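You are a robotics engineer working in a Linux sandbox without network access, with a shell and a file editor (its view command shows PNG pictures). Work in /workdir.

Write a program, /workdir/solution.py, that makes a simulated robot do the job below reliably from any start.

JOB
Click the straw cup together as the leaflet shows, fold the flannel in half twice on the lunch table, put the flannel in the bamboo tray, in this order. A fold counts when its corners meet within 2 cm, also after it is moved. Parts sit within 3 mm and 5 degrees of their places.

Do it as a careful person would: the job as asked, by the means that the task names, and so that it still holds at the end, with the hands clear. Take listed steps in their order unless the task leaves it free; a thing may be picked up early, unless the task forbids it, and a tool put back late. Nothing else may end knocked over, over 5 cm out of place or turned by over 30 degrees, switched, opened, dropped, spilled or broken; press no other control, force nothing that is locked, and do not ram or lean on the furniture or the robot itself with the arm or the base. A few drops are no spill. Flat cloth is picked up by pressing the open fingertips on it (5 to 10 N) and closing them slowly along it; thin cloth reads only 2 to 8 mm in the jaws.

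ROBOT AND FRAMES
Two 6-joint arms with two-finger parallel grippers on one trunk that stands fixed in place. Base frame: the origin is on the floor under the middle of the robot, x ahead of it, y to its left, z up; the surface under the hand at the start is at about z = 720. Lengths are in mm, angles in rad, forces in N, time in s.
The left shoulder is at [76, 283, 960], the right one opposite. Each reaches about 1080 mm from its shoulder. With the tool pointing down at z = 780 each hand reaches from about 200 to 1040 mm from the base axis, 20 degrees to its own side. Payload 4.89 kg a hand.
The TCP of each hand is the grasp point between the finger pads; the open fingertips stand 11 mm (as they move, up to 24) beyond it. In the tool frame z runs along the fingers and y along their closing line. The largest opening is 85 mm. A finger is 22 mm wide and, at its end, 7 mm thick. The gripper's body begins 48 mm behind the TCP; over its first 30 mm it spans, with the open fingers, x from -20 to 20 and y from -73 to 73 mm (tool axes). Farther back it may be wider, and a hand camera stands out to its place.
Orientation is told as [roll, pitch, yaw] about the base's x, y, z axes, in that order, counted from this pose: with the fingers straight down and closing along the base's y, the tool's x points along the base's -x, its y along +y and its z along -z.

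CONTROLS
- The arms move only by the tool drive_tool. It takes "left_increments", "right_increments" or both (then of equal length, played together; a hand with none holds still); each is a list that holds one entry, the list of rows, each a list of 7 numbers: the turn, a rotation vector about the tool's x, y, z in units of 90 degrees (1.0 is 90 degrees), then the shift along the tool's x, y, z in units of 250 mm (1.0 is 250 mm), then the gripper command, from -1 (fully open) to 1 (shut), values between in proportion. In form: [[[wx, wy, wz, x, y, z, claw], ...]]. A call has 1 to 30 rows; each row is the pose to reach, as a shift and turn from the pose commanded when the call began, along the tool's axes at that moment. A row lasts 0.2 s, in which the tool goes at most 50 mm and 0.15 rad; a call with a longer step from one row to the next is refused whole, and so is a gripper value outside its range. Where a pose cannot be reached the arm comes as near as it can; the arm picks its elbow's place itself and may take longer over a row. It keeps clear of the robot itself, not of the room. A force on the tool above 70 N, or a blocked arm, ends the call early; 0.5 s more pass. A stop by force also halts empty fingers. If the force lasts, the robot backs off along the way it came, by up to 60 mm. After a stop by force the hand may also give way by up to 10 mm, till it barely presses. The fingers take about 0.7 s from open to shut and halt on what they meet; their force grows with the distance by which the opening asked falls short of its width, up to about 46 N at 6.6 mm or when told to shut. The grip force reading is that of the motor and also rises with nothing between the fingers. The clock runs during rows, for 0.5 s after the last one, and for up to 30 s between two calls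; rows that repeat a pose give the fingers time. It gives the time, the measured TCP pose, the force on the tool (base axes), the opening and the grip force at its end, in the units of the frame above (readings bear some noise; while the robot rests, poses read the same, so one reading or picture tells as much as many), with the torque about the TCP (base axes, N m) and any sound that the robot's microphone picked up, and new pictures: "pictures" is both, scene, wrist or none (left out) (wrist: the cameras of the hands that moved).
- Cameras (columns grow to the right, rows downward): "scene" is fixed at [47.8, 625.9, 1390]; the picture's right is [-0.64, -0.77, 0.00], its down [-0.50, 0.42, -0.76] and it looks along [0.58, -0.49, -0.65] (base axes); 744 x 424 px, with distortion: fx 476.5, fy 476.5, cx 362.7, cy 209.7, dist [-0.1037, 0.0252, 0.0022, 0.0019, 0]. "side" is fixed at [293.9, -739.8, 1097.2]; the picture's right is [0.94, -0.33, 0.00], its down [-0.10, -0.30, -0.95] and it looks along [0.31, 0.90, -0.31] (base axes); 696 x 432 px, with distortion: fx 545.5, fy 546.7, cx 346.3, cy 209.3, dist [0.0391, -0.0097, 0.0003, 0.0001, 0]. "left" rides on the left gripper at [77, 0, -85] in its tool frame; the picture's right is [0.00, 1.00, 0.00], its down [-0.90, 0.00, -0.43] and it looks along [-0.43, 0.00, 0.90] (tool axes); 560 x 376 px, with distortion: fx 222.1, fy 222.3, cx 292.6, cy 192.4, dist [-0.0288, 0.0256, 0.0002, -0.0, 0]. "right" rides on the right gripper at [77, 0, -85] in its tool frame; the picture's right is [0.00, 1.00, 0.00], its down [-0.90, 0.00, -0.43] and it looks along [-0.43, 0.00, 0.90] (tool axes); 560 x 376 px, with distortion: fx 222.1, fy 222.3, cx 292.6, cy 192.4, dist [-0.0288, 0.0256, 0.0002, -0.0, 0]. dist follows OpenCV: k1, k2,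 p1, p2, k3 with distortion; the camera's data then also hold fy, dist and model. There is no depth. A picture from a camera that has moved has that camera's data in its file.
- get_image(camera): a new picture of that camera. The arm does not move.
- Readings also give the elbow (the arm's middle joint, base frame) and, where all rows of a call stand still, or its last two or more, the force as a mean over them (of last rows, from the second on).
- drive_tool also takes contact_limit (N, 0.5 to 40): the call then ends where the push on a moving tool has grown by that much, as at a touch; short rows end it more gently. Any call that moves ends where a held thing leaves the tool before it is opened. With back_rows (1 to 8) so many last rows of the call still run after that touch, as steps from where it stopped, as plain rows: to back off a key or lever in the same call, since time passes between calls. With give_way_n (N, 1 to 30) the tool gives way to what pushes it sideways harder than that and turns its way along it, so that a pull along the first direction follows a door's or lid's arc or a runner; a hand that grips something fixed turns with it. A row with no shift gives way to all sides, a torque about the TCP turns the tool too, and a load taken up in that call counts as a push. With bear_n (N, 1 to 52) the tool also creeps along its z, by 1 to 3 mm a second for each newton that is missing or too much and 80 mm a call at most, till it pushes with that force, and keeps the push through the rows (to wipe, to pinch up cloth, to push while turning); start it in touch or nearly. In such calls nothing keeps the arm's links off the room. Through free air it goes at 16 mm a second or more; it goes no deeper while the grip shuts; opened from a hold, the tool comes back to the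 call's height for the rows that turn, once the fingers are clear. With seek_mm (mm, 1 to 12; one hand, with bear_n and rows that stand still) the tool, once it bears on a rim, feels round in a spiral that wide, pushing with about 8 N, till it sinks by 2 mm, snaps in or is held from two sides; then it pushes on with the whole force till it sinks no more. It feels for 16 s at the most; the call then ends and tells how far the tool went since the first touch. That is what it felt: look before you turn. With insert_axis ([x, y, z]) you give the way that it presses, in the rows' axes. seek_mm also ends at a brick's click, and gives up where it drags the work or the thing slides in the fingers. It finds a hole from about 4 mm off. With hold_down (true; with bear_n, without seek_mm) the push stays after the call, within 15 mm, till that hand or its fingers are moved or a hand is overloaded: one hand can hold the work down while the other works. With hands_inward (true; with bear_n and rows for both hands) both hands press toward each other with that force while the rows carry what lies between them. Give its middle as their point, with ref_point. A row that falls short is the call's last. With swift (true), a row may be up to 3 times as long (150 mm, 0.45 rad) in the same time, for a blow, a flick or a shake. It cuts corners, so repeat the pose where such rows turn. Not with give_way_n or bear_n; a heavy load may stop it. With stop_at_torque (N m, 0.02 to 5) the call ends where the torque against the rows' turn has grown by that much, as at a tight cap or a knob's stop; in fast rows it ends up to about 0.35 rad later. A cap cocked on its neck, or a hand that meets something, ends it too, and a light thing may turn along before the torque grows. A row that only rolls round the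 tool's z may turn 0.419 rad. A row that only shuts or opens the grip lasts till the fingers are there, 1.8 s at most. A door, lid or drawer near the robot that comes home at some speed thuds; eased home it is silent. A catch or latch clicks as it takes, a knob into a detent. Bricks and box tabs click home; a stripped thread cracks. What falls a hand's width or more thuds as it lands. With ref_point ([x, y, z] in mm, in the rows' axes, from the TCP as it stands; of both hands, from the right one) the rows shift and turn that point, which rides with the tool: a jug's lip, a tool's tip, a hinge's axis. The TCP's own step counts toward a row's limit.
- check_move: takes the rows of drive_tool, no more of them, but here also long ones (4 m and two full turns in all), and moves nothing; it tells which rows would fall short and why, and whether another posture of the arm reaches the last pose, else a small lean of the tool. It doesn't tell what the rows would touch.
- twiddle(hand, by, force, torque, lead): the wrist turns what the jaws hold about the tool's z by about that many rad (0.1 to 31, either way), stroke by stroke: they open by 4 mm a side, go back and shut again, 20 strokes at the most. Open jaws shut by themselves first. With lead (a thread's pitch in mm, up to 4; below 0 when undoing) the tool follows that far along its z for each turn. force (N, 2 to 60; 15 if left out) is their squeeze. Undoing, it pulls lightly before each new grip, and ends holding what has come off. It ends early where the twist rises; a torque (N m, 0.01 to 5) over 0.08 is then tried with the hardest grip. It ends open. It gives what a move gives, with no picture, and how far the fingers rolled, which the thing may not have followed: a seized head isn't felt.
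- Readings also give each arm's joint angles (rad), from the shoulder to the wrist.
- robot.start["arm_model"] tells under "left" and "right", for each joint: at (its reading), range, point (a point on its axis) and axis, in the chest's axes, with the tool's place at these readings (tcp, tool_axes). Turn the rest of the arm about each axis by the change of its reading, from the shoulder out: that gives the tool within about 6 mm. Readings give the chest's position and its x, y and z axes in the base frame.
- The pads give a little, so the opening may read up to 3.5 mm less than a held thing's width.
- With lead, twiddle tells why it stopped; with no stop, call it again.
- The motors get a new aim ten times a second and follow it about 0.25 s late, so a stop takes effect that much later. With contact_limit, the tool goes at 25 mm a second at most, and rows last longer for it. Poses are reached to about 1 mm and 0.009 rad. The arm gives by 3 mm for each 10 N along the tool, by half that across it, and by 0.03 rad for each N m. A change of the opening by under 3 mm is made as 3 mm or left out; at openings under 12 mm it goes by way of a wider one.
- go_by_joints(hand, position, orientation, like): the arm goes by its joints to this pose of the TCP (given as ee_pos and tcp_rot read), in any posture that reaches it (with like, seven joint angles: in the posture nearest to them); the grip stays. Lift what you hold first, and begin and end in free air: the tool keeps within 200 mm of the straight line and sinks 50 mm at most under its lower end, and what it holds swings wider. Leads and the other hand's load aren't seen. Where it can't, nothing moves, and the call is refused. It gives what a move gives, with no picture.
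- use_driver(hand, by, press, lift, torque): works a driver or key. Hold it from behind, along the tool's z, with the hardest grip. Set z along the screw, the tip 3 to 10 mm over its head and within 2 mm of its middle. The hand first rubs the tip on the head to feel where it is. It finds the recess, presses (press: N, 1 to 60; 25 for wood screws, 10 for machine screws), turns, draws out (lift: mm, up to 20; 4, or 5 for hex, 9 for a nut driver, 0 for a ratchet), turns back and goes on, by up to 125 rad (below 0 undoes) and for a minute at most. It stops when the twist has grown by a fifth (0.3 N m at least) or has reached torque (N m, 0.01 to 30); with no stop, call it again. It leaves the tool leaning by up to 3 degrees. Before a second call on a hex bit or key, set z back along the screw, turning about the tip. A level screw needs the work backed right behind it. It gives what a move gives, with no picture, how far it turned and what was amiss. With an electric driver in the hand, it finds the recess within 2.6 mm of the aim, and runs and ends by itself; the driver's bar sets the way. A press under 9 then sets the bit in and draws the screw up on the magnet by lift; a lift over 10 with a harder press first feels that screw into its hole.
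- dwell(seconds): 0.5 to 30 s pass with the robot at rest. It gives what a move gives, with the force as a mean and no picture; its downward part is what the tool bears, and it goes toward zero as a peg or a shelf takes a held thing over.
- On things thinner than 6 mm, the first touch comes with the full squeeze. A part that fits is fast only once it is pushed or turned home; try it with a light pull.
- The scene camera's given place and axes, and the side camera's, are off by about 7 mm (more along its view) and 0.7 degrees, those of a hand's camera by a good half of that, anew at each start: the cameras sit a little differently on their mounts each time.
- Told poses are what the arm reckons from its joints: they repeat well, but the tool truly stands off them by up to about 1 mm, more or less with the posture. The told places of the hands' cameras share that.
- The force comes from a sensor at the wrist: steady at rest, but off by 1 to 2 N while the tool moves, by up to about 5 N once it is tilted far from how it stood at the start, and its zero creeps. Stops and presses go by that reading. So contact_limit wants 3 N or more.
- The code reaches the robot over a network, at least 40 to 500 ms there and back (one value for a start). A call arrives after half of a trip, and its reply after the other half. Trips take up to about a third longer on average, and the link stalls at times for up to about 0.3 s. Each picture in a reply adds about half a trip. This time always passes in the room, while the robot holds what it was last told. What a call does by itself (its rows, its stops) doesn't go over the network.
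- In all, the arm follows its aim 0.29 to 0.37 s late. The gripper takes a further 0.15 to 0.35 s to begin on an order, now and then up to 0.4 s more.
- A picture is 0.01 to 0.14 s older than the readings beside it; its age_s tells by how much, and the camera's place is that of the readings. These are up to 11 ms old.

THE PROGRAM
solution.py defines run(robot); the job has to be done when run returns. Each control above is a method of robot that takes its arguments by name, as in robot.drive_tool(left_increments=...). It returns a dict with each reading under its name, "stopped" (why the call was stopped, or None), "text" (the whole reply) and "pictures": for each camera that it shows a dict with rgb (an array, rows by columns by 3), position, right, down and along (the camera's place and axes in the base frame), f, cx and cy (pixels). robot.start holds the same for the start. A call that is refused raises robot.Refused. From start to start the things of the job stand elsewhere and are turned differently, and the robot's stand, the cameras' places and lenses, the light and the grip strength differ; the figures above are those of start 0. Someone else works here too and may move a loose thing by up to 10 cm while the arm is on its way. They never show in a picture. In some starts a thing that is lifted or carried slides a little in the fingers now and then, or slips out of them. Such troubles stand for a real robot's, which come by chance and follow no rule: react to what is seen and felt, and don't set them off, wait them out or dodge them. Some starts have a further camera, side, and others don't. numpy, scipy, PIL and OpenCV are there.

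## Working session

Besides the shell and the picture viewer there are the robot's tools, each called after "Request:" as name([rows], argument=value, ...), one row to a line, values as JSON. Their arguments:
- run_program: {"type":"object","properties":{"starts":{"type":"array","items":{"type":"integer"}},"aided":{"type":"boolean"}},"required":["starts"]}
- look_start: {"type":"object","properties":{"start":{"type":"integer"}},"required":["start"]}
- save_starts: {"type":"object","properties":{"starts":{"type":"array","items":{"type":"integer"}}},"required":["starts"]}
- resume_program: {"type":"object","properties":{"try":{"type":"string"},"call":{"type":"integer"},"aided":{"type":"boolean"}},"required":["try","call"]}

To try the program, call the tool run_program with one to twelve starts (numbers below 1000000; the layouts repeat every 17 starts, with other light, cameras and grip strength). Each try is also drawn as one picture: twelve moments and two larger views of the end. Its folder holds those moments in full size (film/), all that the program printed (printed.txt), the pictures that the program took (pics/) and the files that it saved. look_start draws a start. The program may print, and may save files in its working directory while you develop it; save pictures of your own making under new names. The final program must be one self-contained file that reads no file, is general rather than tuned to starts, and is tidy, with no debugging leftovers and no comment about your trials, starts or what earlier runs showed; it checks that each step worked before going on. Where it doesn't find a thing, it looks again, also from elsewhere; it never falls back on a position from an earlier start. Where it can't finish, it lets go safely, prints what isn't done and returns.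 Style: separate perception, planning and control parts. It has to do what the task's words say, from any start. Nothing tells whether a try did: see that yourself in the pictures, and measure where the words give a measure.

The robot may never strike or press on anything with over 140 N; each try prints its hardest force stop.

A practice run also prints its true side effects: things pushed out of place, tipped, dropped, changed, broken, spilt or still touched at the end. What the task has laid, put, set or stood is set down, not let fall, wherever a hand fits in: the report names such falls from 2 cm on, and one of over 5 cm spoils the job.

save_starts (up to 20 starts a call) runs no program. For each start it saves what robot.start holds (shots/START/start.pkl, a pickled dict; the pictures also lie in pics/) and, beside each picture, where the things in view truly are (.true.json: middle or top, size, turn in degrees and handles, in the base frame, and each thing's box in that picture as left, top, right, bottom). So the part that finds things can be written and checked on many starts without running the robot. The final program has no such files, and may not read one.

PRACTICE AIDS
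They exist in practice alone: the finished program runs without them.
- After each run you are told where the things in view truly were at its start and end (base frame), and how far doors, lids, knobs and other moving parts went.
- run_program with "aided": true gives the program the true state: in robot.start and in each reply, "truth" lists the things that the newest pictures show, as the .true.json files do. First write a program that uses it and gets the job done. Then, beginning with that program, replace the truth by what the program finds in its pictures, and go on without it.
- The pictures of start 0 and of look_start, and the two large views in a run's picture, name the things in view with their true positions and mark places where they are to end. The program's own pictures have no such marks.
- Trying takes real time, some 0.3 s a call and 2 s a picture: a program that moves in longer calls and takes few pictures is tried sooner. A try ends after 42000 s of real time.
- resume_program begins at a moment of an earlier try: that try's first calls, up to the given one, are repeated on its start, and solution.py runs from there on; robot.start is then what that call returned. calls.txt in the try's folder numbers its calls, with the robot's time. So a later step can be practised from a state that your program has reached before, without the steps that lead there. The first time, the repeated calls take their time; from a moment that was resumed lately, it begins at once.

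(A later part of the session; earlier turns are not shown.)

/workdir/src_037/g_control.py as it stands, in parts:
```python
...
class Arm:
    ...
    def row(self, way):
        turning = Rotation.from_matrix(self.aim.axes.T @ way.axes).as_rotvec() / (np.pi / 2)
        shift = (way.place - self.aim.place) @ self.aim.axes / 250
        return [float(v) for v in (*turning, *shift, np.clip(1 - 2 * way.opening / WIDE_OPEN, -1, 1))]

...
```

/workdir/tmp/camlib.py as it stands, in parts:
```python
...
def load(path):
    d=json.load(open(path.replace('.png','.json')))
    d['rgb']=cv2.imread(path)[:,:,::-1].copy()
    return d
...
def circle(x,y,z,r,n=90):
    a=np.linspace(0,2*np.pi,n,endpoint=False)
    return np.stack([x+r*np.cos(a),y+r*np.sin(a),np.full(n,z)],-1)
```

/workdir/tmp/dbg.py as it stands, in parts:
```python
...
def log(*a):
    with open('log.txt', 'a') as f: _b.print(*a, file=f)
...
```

```bash
cd /workdir; cat > tmp/sv.py <<'E'
import sys,glob,json,re,cv2,numpy as np
def side_views(d):
    L=open(d+'/log.txt').read()
    calls=open(d.replace('keep','runs')+'/calls.txt').read().split('\n') if 0 else None
    ms=list(re.finditer(r'> (\[[^\]]*\]) y[^\n]*\nSIDEVIEW (\S+) (\S+)\n   CLOTH side (\[\[.*?\]\])',L))
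    F=sorted(glob.glob(d+'/pics/*_left.json')); J=[json.load(open(f)) for f in F]
    P=[np.array(eval(m[1]))+[0,0,720] for m in ms]
    def tcp(j):
        r,dn,al=(np.array(j[k]) for k in ('right','down','along')); x=-.903*dn-.43*al; z=-.43*dn+.903*al
        return np.array(j['position'])-77*x+85*z
    i0=min(range(len(F)-len(P)+1),key=lambda i:sum(np.linalg.norm(tcp(J[i+k])-p) for k,p in enumerate(P)))
    return [(F[i0+k][:-5]+'.png',J[i0+k],np.array(eval(m[4]))) for k,m in enumerate(ms)]
def proj(j,P):
    R=np.column_stack([j['right'],j['down'],j['along']]); L=(P+[0,0,720]-np.array(j['position']))@R
    K=np.array([[j['f'],0,j['cx']],[0,j.get('fy',j['f']),j['cy']],[0,0,1]])
    return cv2.projectPoints(L.reshape(-1,3),np.zeros(3),np.zeros(3),K,np.array(j['dist'],float))[0][:,0]
if __name__=='__main__':
  rows=[]
  for r in sys.argv[1:]:
    d=glob.glob(f'/workdir/keep/*start{r}')[0]; row=[]
    for f,j,C in side_views(d):
        im=cv2.imread(f); uv=proj(j,C); c=uv.mean(0).astype(int); S=3
        x0,y0=c[0]-62,c[1]-50; crop=cv2.resize(im[y0:y0+84,x0:x0+124],None,fx=S,fy=S,interpolation=cv2.INTER_CUBIC)
        for u in uv: cv2.circle(crop,tuple(((u-[x0,y0]+.5)*S).astype(int)),2,(255,0,0),-1)
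        cv2.putText(crop,r,(5,20),0,.6,(255,0,0),1); row.append(crop)
    rows.append(np.hstack(row))
  cv2.imwrite('/workdir/tmp/o.png',np.vstack(rows))
E
python3 tmp/sv.py 323 325 328 334 336 338
```

```text
(no output)
```

View /workdir/tmp/o.png

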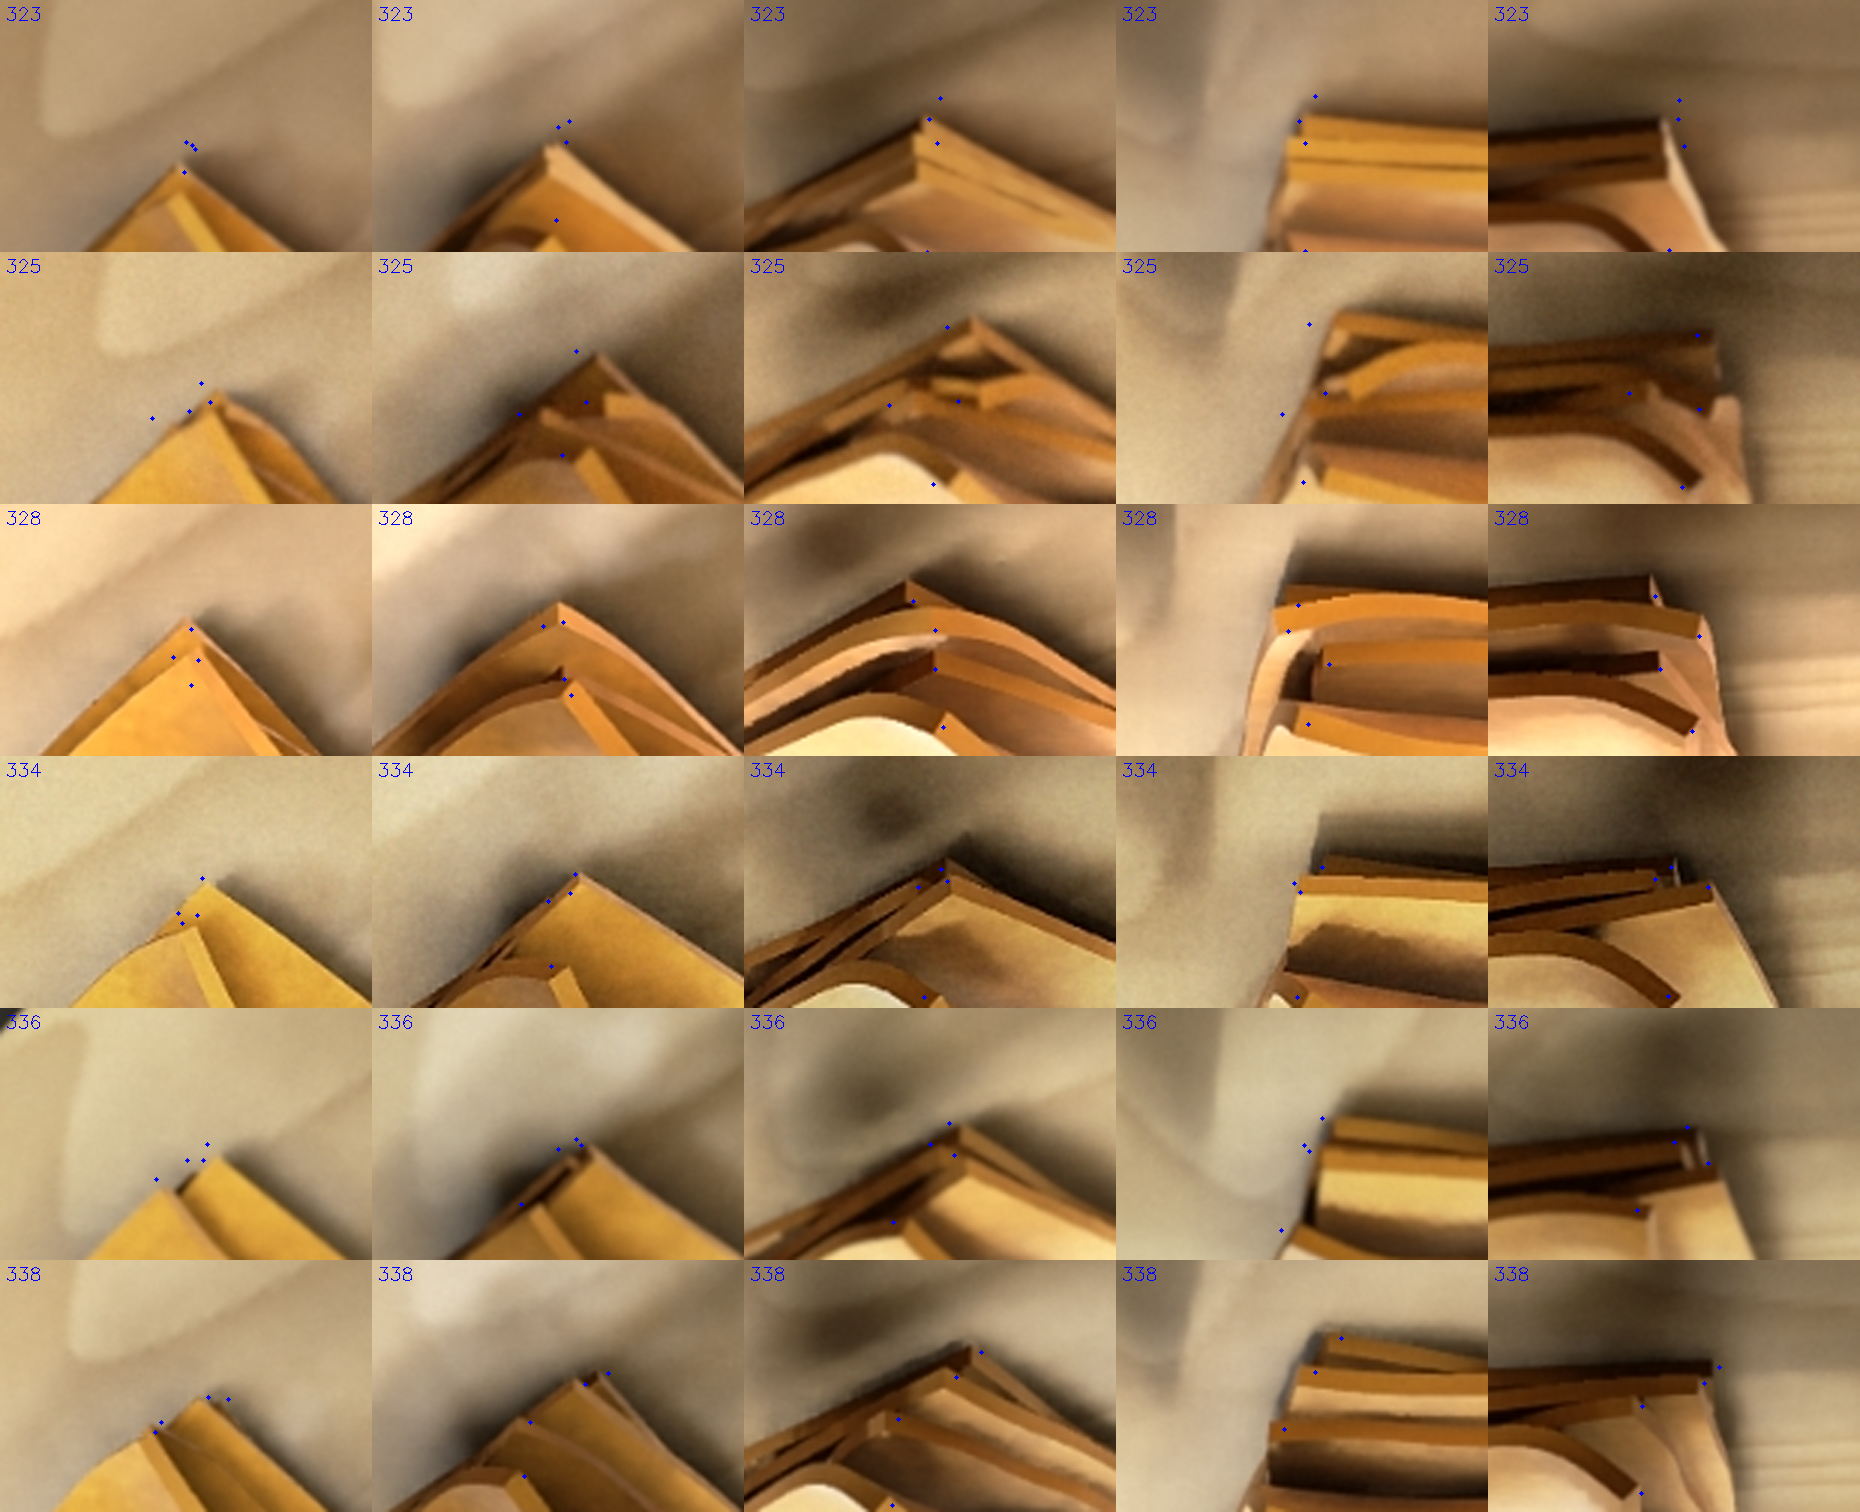

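```bash
cd /workdir; for r in 038_start318 038_start309 039_start337; do echo "== $r"; sed -n '/^>> fold_once/,/^>> fold_again/p' runs/$r/log.txt | grep -E "CLOTH|<< observe|<< feel|!!| n(30|[0-9]+) .*wrist" | sed -E 's/\.0([],])/\1/g' | cut -c1-175 | awk '!/ [lr] n/ || /n(7|1[0-9]|2[0-9]|30|[1-6]) /' | head -48; done
```

```text
== 038_start318
   362.5 r n15 [675.6, 94.9, 327.3] > [675.2, 93.4, 326] y0 l7 F[0.3, 0.9, -0.4] g85.1/0.2 wrist  
<< observe  Patch(whole True area 1.015 c [596, 112] hd -2.4 sides [300, 290, 293, 296] rag 7 corners [[456, 269], [445, -32], [735, -41], [751, 252]] tips [[456.1, 264.2], [4
   CLOTH seen [[464, -14, 3], [472, 282, 5], [763, 260, 17], [749, -20, 17]] open 1.0 top 17.0 c [613, 128] max 410
   365.5 l n10 [741.6, 244.1, 57.1] > [741.4, 242.9, 57.8] y-50 l4 F[0.5, -0.9, 0.8] g46.5/0.0 wrist  
   365.5 r n10 [727.1, -31, 57.1] > [728.2, -32.1, 57.7] y40 l4 F[-0.1, 0.7, 0.1] g46.5/0.1 wrist  
   CLOTH peek [[464, -14, 3], [472, 282, 5], [763, 260, 17], [749, -20, 17]] open 1.0 top 17.0 c [613, 128] max 410
<< feel_heights  (4.05, 2.39)
<< feel_heights  (3.85, -1.01)
   389.7 l n30 [728.4, 233.1, 23.6] > [729.5, 233.6, 27.3] y-50 l5 F[1.8, 0.3, 5.7] g3.9/5.6 wrist  
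   389.7 r n30 [716.7, -18.3, 23.3] > [717.5, -18.4, 25.9] y40 l7 F[-0.1, 0, 5.4] g2.3/31.8 wrist  
   CLOTH peek [[464, -14, 3], [475, 282, 5], [734, 238, 1], [735, -4, 26]] open 0.98 top 26.0 c [614, 128] max 387
   390.9 l n2 [728.4, 233.1, 23.6] > [729.5, 233.6, 27.3] y-50 l5 F[1.7, 0.3, 5.9] g3.9/5.5 wrist  
   390.9 r n2 [716.7, -18.3, 23.3] > [717.5, -18.4, 25.9] y40 l7 F[-0.3, 0.1, 5.4] g2.3/31.7 wrist  
   CLOTH peek [[464, -14, 3], [475, 282, 5], [734, 238, 1], [735, -4, 26]] open 0.98 top 26.0 c [614, 128] max 387
   392.2 l n2 [728.4, 233.1, 38.6] > [728.1, 233.6, 39.6] y-50 l5 F[0, -1, -0.1] g3.7/4.7 wrist  
   392.2 r n2 [716.7, -18.3, 38.3] > [717.3, -19, 38.3] y40 l7 F[0.6, 0.4, 0] g2.3/31.6 wrist  
   CLOTH peek [[464, -14, 3], [475, 282, 5], [747, 243, 3], [735, -4, 38]] open 0.98 top 38.0 c [614, 128] max 387
   393.9 l n7 [653.5, 231.2, 97.3] > [689.5, 231.6, 89] y-74 l8 F[0.4, -0.8, -0.2] g0.0/29.1 wrist stopped in row 5 (left hand): the held thing left the tool; the commanded p 
   393.9 r n7 [642.6, 22.2, 97.3] > [678.7, 5.4, 88.5] y63 l8 F[-0.2, -0.1, 0.1] g2.3/31.4 wrist stopped in row 5 (left hand): the held thing left the tool; the commanded p 
   CLOTH peek [[464, -14, 3], [475, 282, 5], [768, 266, 9], [689, 25, 88]] open 0.95 top 88.0 c [612, 129] max 413
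   396.2 l n7 [589.9, 233.2, 86.2] > [589.9, 232.9, 86.2] y-99 l10 F[0.9, -1.1, 0.6] g0.0/28.4 wrist  
   396.2 r n7 [580, 42.3, 86.2] > [579.7, 42.5, 86.7] y88 l10 F[0.9, 0.4, 0] g2.3/31.0 wrist  
   CLOTH peek [[464, -14, 3], [475, 282, 5], [729, 280, 22], [580, 63, 86]] open 0.76 top 86.0 c [594, 137] max 396
   398.4 l n7 [489.4, 245.4, 47] > [489.4, 245.3, 47.1] y-129 l12 F[1.3, -0.7, 0.4] g0.0/28.8 wrist  
   398.4 r n7 [481.3, 24.4, 47] > [481.2, 24.5, 47.5] y118 l12 F[1.2, 1.4, 0.2] g2.3/31.1 wrist  
   CLOTH peek [[463, -14, 3], [475, 282, 5], [578, 298, 3], [471, 43, 47]] open 0.57 top 47.0 c [551, 137] max 333
   399.7 l n2 [479.2, 248.1, 43.9] > [478.9, 247.9, 43.5] y-140 l12 F[1, -1.1, 0.3] g0.0/28.8 wrist  
   399.7 r n2 [471.3, 13.6, 43.9] > [471.2, 13.8, 44.1] y130 l12 F[1, 1.6, 0.1] g2.3/31.2 wrist  
   CLOTH peek [[460, -17, 3], [472, 280, 5], [551, 290, 4], [458, 30, 44]] open 0.53 top 44.0 c [541, 132] max 320
!! fold_once: the flannel is not between the fingers
   419.4 r n21 [545.3, 210.3, 238.5] > [545.1, 209.7, 237.8] y0 l7 F[0.9, 0, 0.8] g84.9/0.0 wrist  
<< observe  Patch(whole True area 0.527 c [523, 120] hd -8.1 sides [284, 135, 302, 168] rag 16 corners [[459, 261], [435, -23], [570, -39], [627, 257]] tips [[458.4, 261.7], [
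   CLOTH seen [[462, -14, 3], [472, 280, 5], [551, 290, 4], [435, 23, 10]] open 0.54 top 26.0 c [542, 132] max 317
== 038_start309
   CLOTH peek [[513, 154, 3], [526, -137, 4], [816, -135, 3], [804, 151, 12]] open 1.0 top 12.0 c [665, 8] max 419
<< feel_heights  (5.35, 0.59)
<< feel_heights  (4.95, -0.11)
   171.3 l n30 [783.8, 138.2, 24.8] > [783.2, 137.7, 27.6] y-46 l7 F[-1, -0.4, 4.9] g2.4/45.4 wrist  
   171.3 r n30 [800.6, -117.7, 24.4] > [800.7, -117.3, 26.9] y41 l7 F[-2, 0, 6.4] g3.6/10.5 wrist  
   CLOTH peek [[514, 153, 3], [528, -138, 4], [799, -116, 9], [785, 135, 23]] open 0.97 top 23.0 c [666, 8] max 392
   172.6 l n2 [783.8, 138.2, 24.8] > [783.2, 137.7, 27.6] y-46 l7 F[-1.5, -0.7, 5.1] g2.4/46.0 wrist  
   172.6 r n2 [800.6, -117.7, 24.4] > [800.7, -117.3, 26.9] y41 l7 F[-1.9, -0.2, 6.3] g3.6/10.9 wrist  
   CLOTH peek [[514, 153, 3], [528, -138, 4], [799, -116, 9], [785, 135, 23]] open 0.97 top 23.0 c [666, 8] max 392
   173.8 l n2 [783.8, 138.2, 39.8] > [783.4, 138.9, 39.7] y-46 l7 F[-0.2, 0.3, -0.1] g2.4/45.5 wrist  
   173.8 r n2 [800.6, -117.7, 39.4] > [800.6, -117.5, 39.2] y41 l7 F[-0.3, 0.2, -0.1] g3.2/9.8 wrist  
   CLOTH peek [[514, 153, 3], [528, -138, 4], [799, -116, 21], [785, 136, 35]] open 0.97 top 35.0 c [666, 7] max 392
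   176.1 l n7 [708.2, 130.5, 97.3] > [708.2, 131.3, 97.2] y-80 l9 F[-0.1, 0.4, -0.6] g2.4/45.3 wrist  
   176.1 r n7 [723, -79.1, 97.3] > [723.3, -79.6, 96.7] y75 l9 F[0.2, 0.1, 0.4] g3.2/9.3 wrist  
   CLOTH peek [[514, 153, 3], [528, -138, 4], [721, -79, 79], [708, 127, 92]] open 0.78 top 92.0 c [652, 11] max 320
   178.3 l n7 [598.6, 128.2, 68.1] > [598.8, 128.2, 68.1] y-106 l10 F[0.5, 0.3, 0.1] g2.4/45.7 wrist  
   178.3 r n7 [610.7, -58.5, 68.1] > [611.1, -58.6, 67.7] y101 l10 F[0.2, 0.1, 0.5] g3.2/8.8 wrist  
   CLOTH peek [[513, 153, 3], [528, -138, 4], [608, -59, 50], [597, 125, 63]] open 0.59 top 63.0 c [618, 13] max 291
   180.5 l n6 [533.4, 135.4, 43.9] > [533.7, 135.5, 43.9] y-136 l12 F[0.3, 0.2, -0.1] g2.4/46.1 wrist  
   180.5 r n6 [544, -92.1, 43.9] > [544.3, -92.1, 44.2] y131 l12 F[0.3, 0.1, 2] g3.2/9.9 wrist  
   CLOTH peek [[502, 146, 3], [509, -149, 3], [541, -94, 27], [530, 134, 39]] open 0.51 top 39.0 c [577, 6] max 295
   183.0 l n7 [529.9, 139, 34] > [530, 139.3, 34.4] y-136 l12 F[0.5, -1, 1.8] g18.0/0.1 wrist  
   183.0 r n7 [540.2, -95.4, 34] > [540.8, -95.3, 35] y131 l12 F[-0.8, 0.1, 4.2] g18.4/0.0 wrist  
   CLOTH peek [[505, 142, 3], [506, -140, 4], [538, -101, 12], [524, 144, 28]] open 0.48 top 29.0 c [578, 7] max 285
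   185.2 l n7 [521.4, 147.9, 34.9] > [521.5, 148.1, 35.7] y-136 l12 F[0.1, -1.4, 0.8] g43.2/0.1 wrist  
   185.2 r n7 [530.9, -103.5, 34.9] > [531, -103.4, 36.1] y131 l12 F[0.1, 0.9, 2.7] g42.8/1.4 wrist  
   CLOTH peek [[505, 142, 3], [506, -137, 4], [538, -100, 11], [512, 152, 15]] open 0.49 top 29.0 c [579, 7] max 289
   187.5 l n7 [497.7, 172.6, 88.6] > [497.6, 172.9, 88.2] y-136 l12 F[0, -0.3, -0.3] g46.0/0.0 wrist  
   187.5 r n7 [505.1, -126.1, 88.6] > [505.1, -126.3, 88.5] y131 l12 F[-0.2, 0, 0.3] g46.0/0.1 wrist  
   CLOTH peek [[504, 143, 3], [507, -142, 4], [509, -97, 16], [509, 152, 17]] open 0.49 top 35.0 c [578, 7] max 294
   188.7 l n2 [497.7, 172.6, 124.7] > [497.7, 172.8, 124.1] y-136 l12 F[-0.5, 0.3, 0] g46.0/0.1 wrist  
   188.7 r n2 [505.1, -126.1, 124.7] > [504.9, -126.3, 124.4] y131 l12 F[-0.9, -0.5, 0.7] g46.0/0.1 wrist  
   CLOTH peek [[504, 143, 3], [507, -142, 4], [509, -97, 16], [509, 152, 17]] open 0.49 top 35.0 c [578, 7] max 294
   198.9 r n21 [606.4, 132.8, 235.1] > [606.7, 132.5, 235.2] y0 l8 F[0.1, -0.9, 0.1] g85.2/0.0 wrist  
<< observe  Patch(whole True area 0.494 c [574, 5] hd 0.2 sides [299, 137, 294, 144] rag 11 corners [[504, 157], [504, -143], [641, -143], [648, 151]] tips [[506.1, 149.2], [5
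   CLOTH seen [[504, 143, 3], [507, -142, 4], [509, -97, 16], [509, 152, 17]] open 0.49 top 35.0 c [578, 7] max 294
== 039_start337
   170.1 l n10 [693.8, 108.4, 57.1] > [694.2, 109.2, 58.2] y-46 l4 F[1.3, 1, 0.4] g46.1/0.0 wrist  
   170.1 r n10 [697.9, -173, 57.1] > [698.9, -174, 57.6] y44 l4 F[0.2, -0.2, 0] g46.4/0.0 wrist  
   CLOTH peek [[407, 113, 3], [418, -180, 4], [705, -179, 3], [699, 111, 10]] open 1.0 top 10.0 c [557, -33] max 417
<< feel_heights  (4.75, -0.41)
<< feel_heights  (5.05, -0.11)
   196.8 l n30 [682, 97, 24.2] > [682.3, 97.6, 26.7] y-46 l7 F[1.3, 1.9, 3.8] g4.0/5.3 wrist  
   196.8 r n30 [686.5, -161.2, 24.5] > [687.5, -161.4, 27.3] y44 l7 F[1.4, -1.6, 5.8] g4.0/6.4 wrist  
   CLOTH peek [[408, 113, 3], [418, -180, 4], [686, -158, 5], [683, 95, 17]] open 0.97 top 17.0 c [558, -34] max 388
   198.4 l n2 [682, 97, 24.2] > [682.3, 97.6, 26.7] y-46 l7 F[1.2, 1.8, 3.8] g4.0/5.5 wrist  
   198.4 r n2 [686.5, -161.2, 24.5] > [687.5, -161.4, 27.3] y44 l7 F[1.6, -1.9, 5.9] g4.0/6.3 wrist  
   CLOTH peek [[408, 113, 3], [418, -180, 4], [686, -158, 5], [683, 95, 17]] open 0.97 top 17.0 c [558, -34] max 388
   199.9 l n2 [682, 97, 39.2] > [681.7, 97.9, 39.3] y-46 l7 F[0.3, 0.6, -0.3] g3.5/5.6 wrist  
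   199.9 r n2 [686.5, -161.2, 39.5] > [686.3, -161.2, 39.7] y44 l7 F[0.5, -0.3, -0.5] g4.0/5.9 wrist  
   CLOTH peek [[408, 113, 3], [418, -180, 4], [685, -158, 18], [682, 95, 30]] open 0.97 top 30.0 c [558, -34] max 388
   202.4 l n7 [605.3, 89.4, 97.3] > [605.5, 89.9, 97.9] y-80 l9 F[0.8, -0.1, -1] g3.5/5.2 wrist  
   202.4 r n7 [615, -140.5, 97.3] > [615, -140.3, 97.7] y78 l9 F[0.1, 0, 0.3] g3.5/5.5 wrist  
   CLOTH peek [[408, 113, 3], [418, -180, 4], [611, -137, 76], [604, 87, 88]] open 0.74 top 88.0 c [541, -33] max 325
   205.0 l n7 [494.2, 87.1, 68.1] > [494.3, 87.4, 68.7] y-106 l10 F[0.9, -0.1, 0.1] g3.5/4.7 wrist  
   205.0 r n7 [511.4, -129.8, 68.1] > [511.2, -129.1, 68.7] y104 l10 F[0.3, -0.3, -0.1] g3.5/4.9 wrist  
   CLOTH peek [[407, 113, 3], [418, -180, 4], [507, -128, 47], [492, 85, 59]] open 0.6 top 59.0 c [513, -31] max 293
   207.4 l n6 [428.1, 94.3, 43.9] > [428.5, 94.8, 44.3] y-136 l12 F[1.5, 0.9, -0.3] g3.5/4.6 wrist  
   207.4 r n6 [449.6, -148.4, 43.9] > [449.1, -147.4, 45] y134 l12 F[0.5, 0, -0.1] g3.5/4.8 wrist  
   CLOTH peek [[403, 113, 3], [403, -182, 3], [444, -150, 23], [424, 94, 35]] open 0.51 top 38.0 c [479, -31] max 295
   210.3 l n7 [424.6, 98, 34] > [425.4, 97.8, 35.1] y-136 l12 F[1.3, -0.2, 0.9] g17.9/0.4 wrist  
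   210.3 r n7 [446, -151.8, 34] > [445.9, -151.2, 35.4] y134 l12 F[0.2, 1.2, 1.5] g17.6/0.4 wrist  
   CLOTH peek [[406, 111, 3], [403, -179, 4], [446, -149, 8], [415, 100, 25]] open 0.51 top 36.0 c [479, -31] max 290
   212.8 l n7 [416.1, 106.9, 34.9] > [416.4, 106.6, 35.9] y-136 l12 F[1.9, -0.5, 0.1] g43.2/0.2 wrist  
   212.8 r n7 [437.1, -160.4, 34.9] > [437.1, -159.3, 35.4] y134 l12 F[-0.3, 1, 2.2] g43.2/0.8 wrist  
   CLOTH peek [[405, 111, 3], [403, -178, 4], [446, -148, 8], [407, 105, 15]] open 0.51 top 35.0 c [479, -31] max 289
   215.4 l n7 [392.5, 131.6, 88.6] > [392.2, 131.9, 89.3] y-136 l12 F[0.1, 0, -0.5] g46.1/0.1 wrist  
   215.4 r n7 [412.4, -184.1, 88.6] > [412.5, -183.3, 89.3] y134 l12 F[-0.7, -0.1, 0.1] g46.1/0.1 wrist  
   CLOTH peek [[404, 112, 3], [401, -180, 4], [412, -140, 15], [406, 106, 16]] open 0.51 top 34.0 c [478, -31] max 292
   216.9 l n2 [392.5, 131.6, 124.7] > [392.7, 131.7, 125.5] y-136 l12 F[0.4, -0.5, -1] g46.1/0.0 wrist  
   216.9 r n2 [412.4, -184.1, 124.7] > [411.9, -183.9, 125.2] y134 l12 F[-0.4, 0, -0.8] g46.1/0.0 wrist  
   CLOTH peek [[404, 112, 3], [401, -180, 4], [412, -140, 15], [406, 106, 16]] open 0.51 top 34.0 c [478, -31] max 292
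   227.8 r n22 [506.4, 76.5, 235.1] > [506.7, 76.7, 236.4] y0 l8 F[0.1, -0.2, -0.2] g85.1/0.0 wrist  
<< observe  Patch(whole True area 0.505 c [472, -34] hd -0.7 sides [296, 150, 296, 141] rag 7 corners [[404, 115], [395, -181], [545, -181], [545, 115]] tips [[405.2, 111.4], 
   CLOTH seen [[404, 112, 3], [401, -180, 4], [412, -140, 15], [406, 106, 16]] open 0.51 top 34.0 c [478, -31] max 292
```

```bash
cd /workdir; ls; wc -l src/*.py; cat tmp/build.py; cat tmp/var.py
```

```text
keep
pics
runs
shots
solution.py
src
src_018
src_021
src_023
src_025
src_028
src_029
src_030
src_032
src_033
src_035
src_037
start0
tmp
  231 src/a_head.py
   98 src/b_view.py
  288 src/c_parts.py
  163 src/d_table.py
  226 src/e_plan.py
  171 src/f_clothplan.py
  218 src/g_control.py
  379 src/h_cup.py
  215 src/i_flannel.py
   23 src/j_run.py
 2012 total
import glob,sys
src=''.join(open(f).read() for f in sorted(glob.glob('/workdir/src/[a-y]_*.py')))
for extra in sys.argv[1:]: src+=open(f'/workdir/tmp/{extra}.py').read()
open('/workdir/solution.py','w').write(src); compile(src,'solution.py','exec'); print(len(src.split('\n')),'lines')

_CAP = 700
_ORDER = [0, 1, 2, 3, 5, 6, 11, 12, 13, 14, 15, 16]
def _variant(k):
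    i = _ORDER.index(k) if k in _ORDER else 0
    V = dict(SECOND_HOLD=30, SECOND_FLAP=52, _SLANT=0, SECOND_FOLD_AIM=(2, 8), FIRST_FOLD_AIM={1: (3, 12), -1: (4, 17)})
    if i % 2:
        V = dict(SECOND_HOLD=0, SECOND_FLAP=58, _SLANT=-45, SECOND_FOLD_AIM=(6, 6), FIRST_FOLD_AIM={1: (3, 12), -1: (-10, 3)}, BOW={1: BOW[1], -1: (4, 10, 17, 24, 25, 19, 7, 0)})
    V.update(_H=(13, 17, 21)[i % 3], _YAW=(-45, 135)[i // 2 % 2])
    globals().update(V); log('VAR', k, 'AB'[i % 2], V['_H'], V['_YAW'])
```

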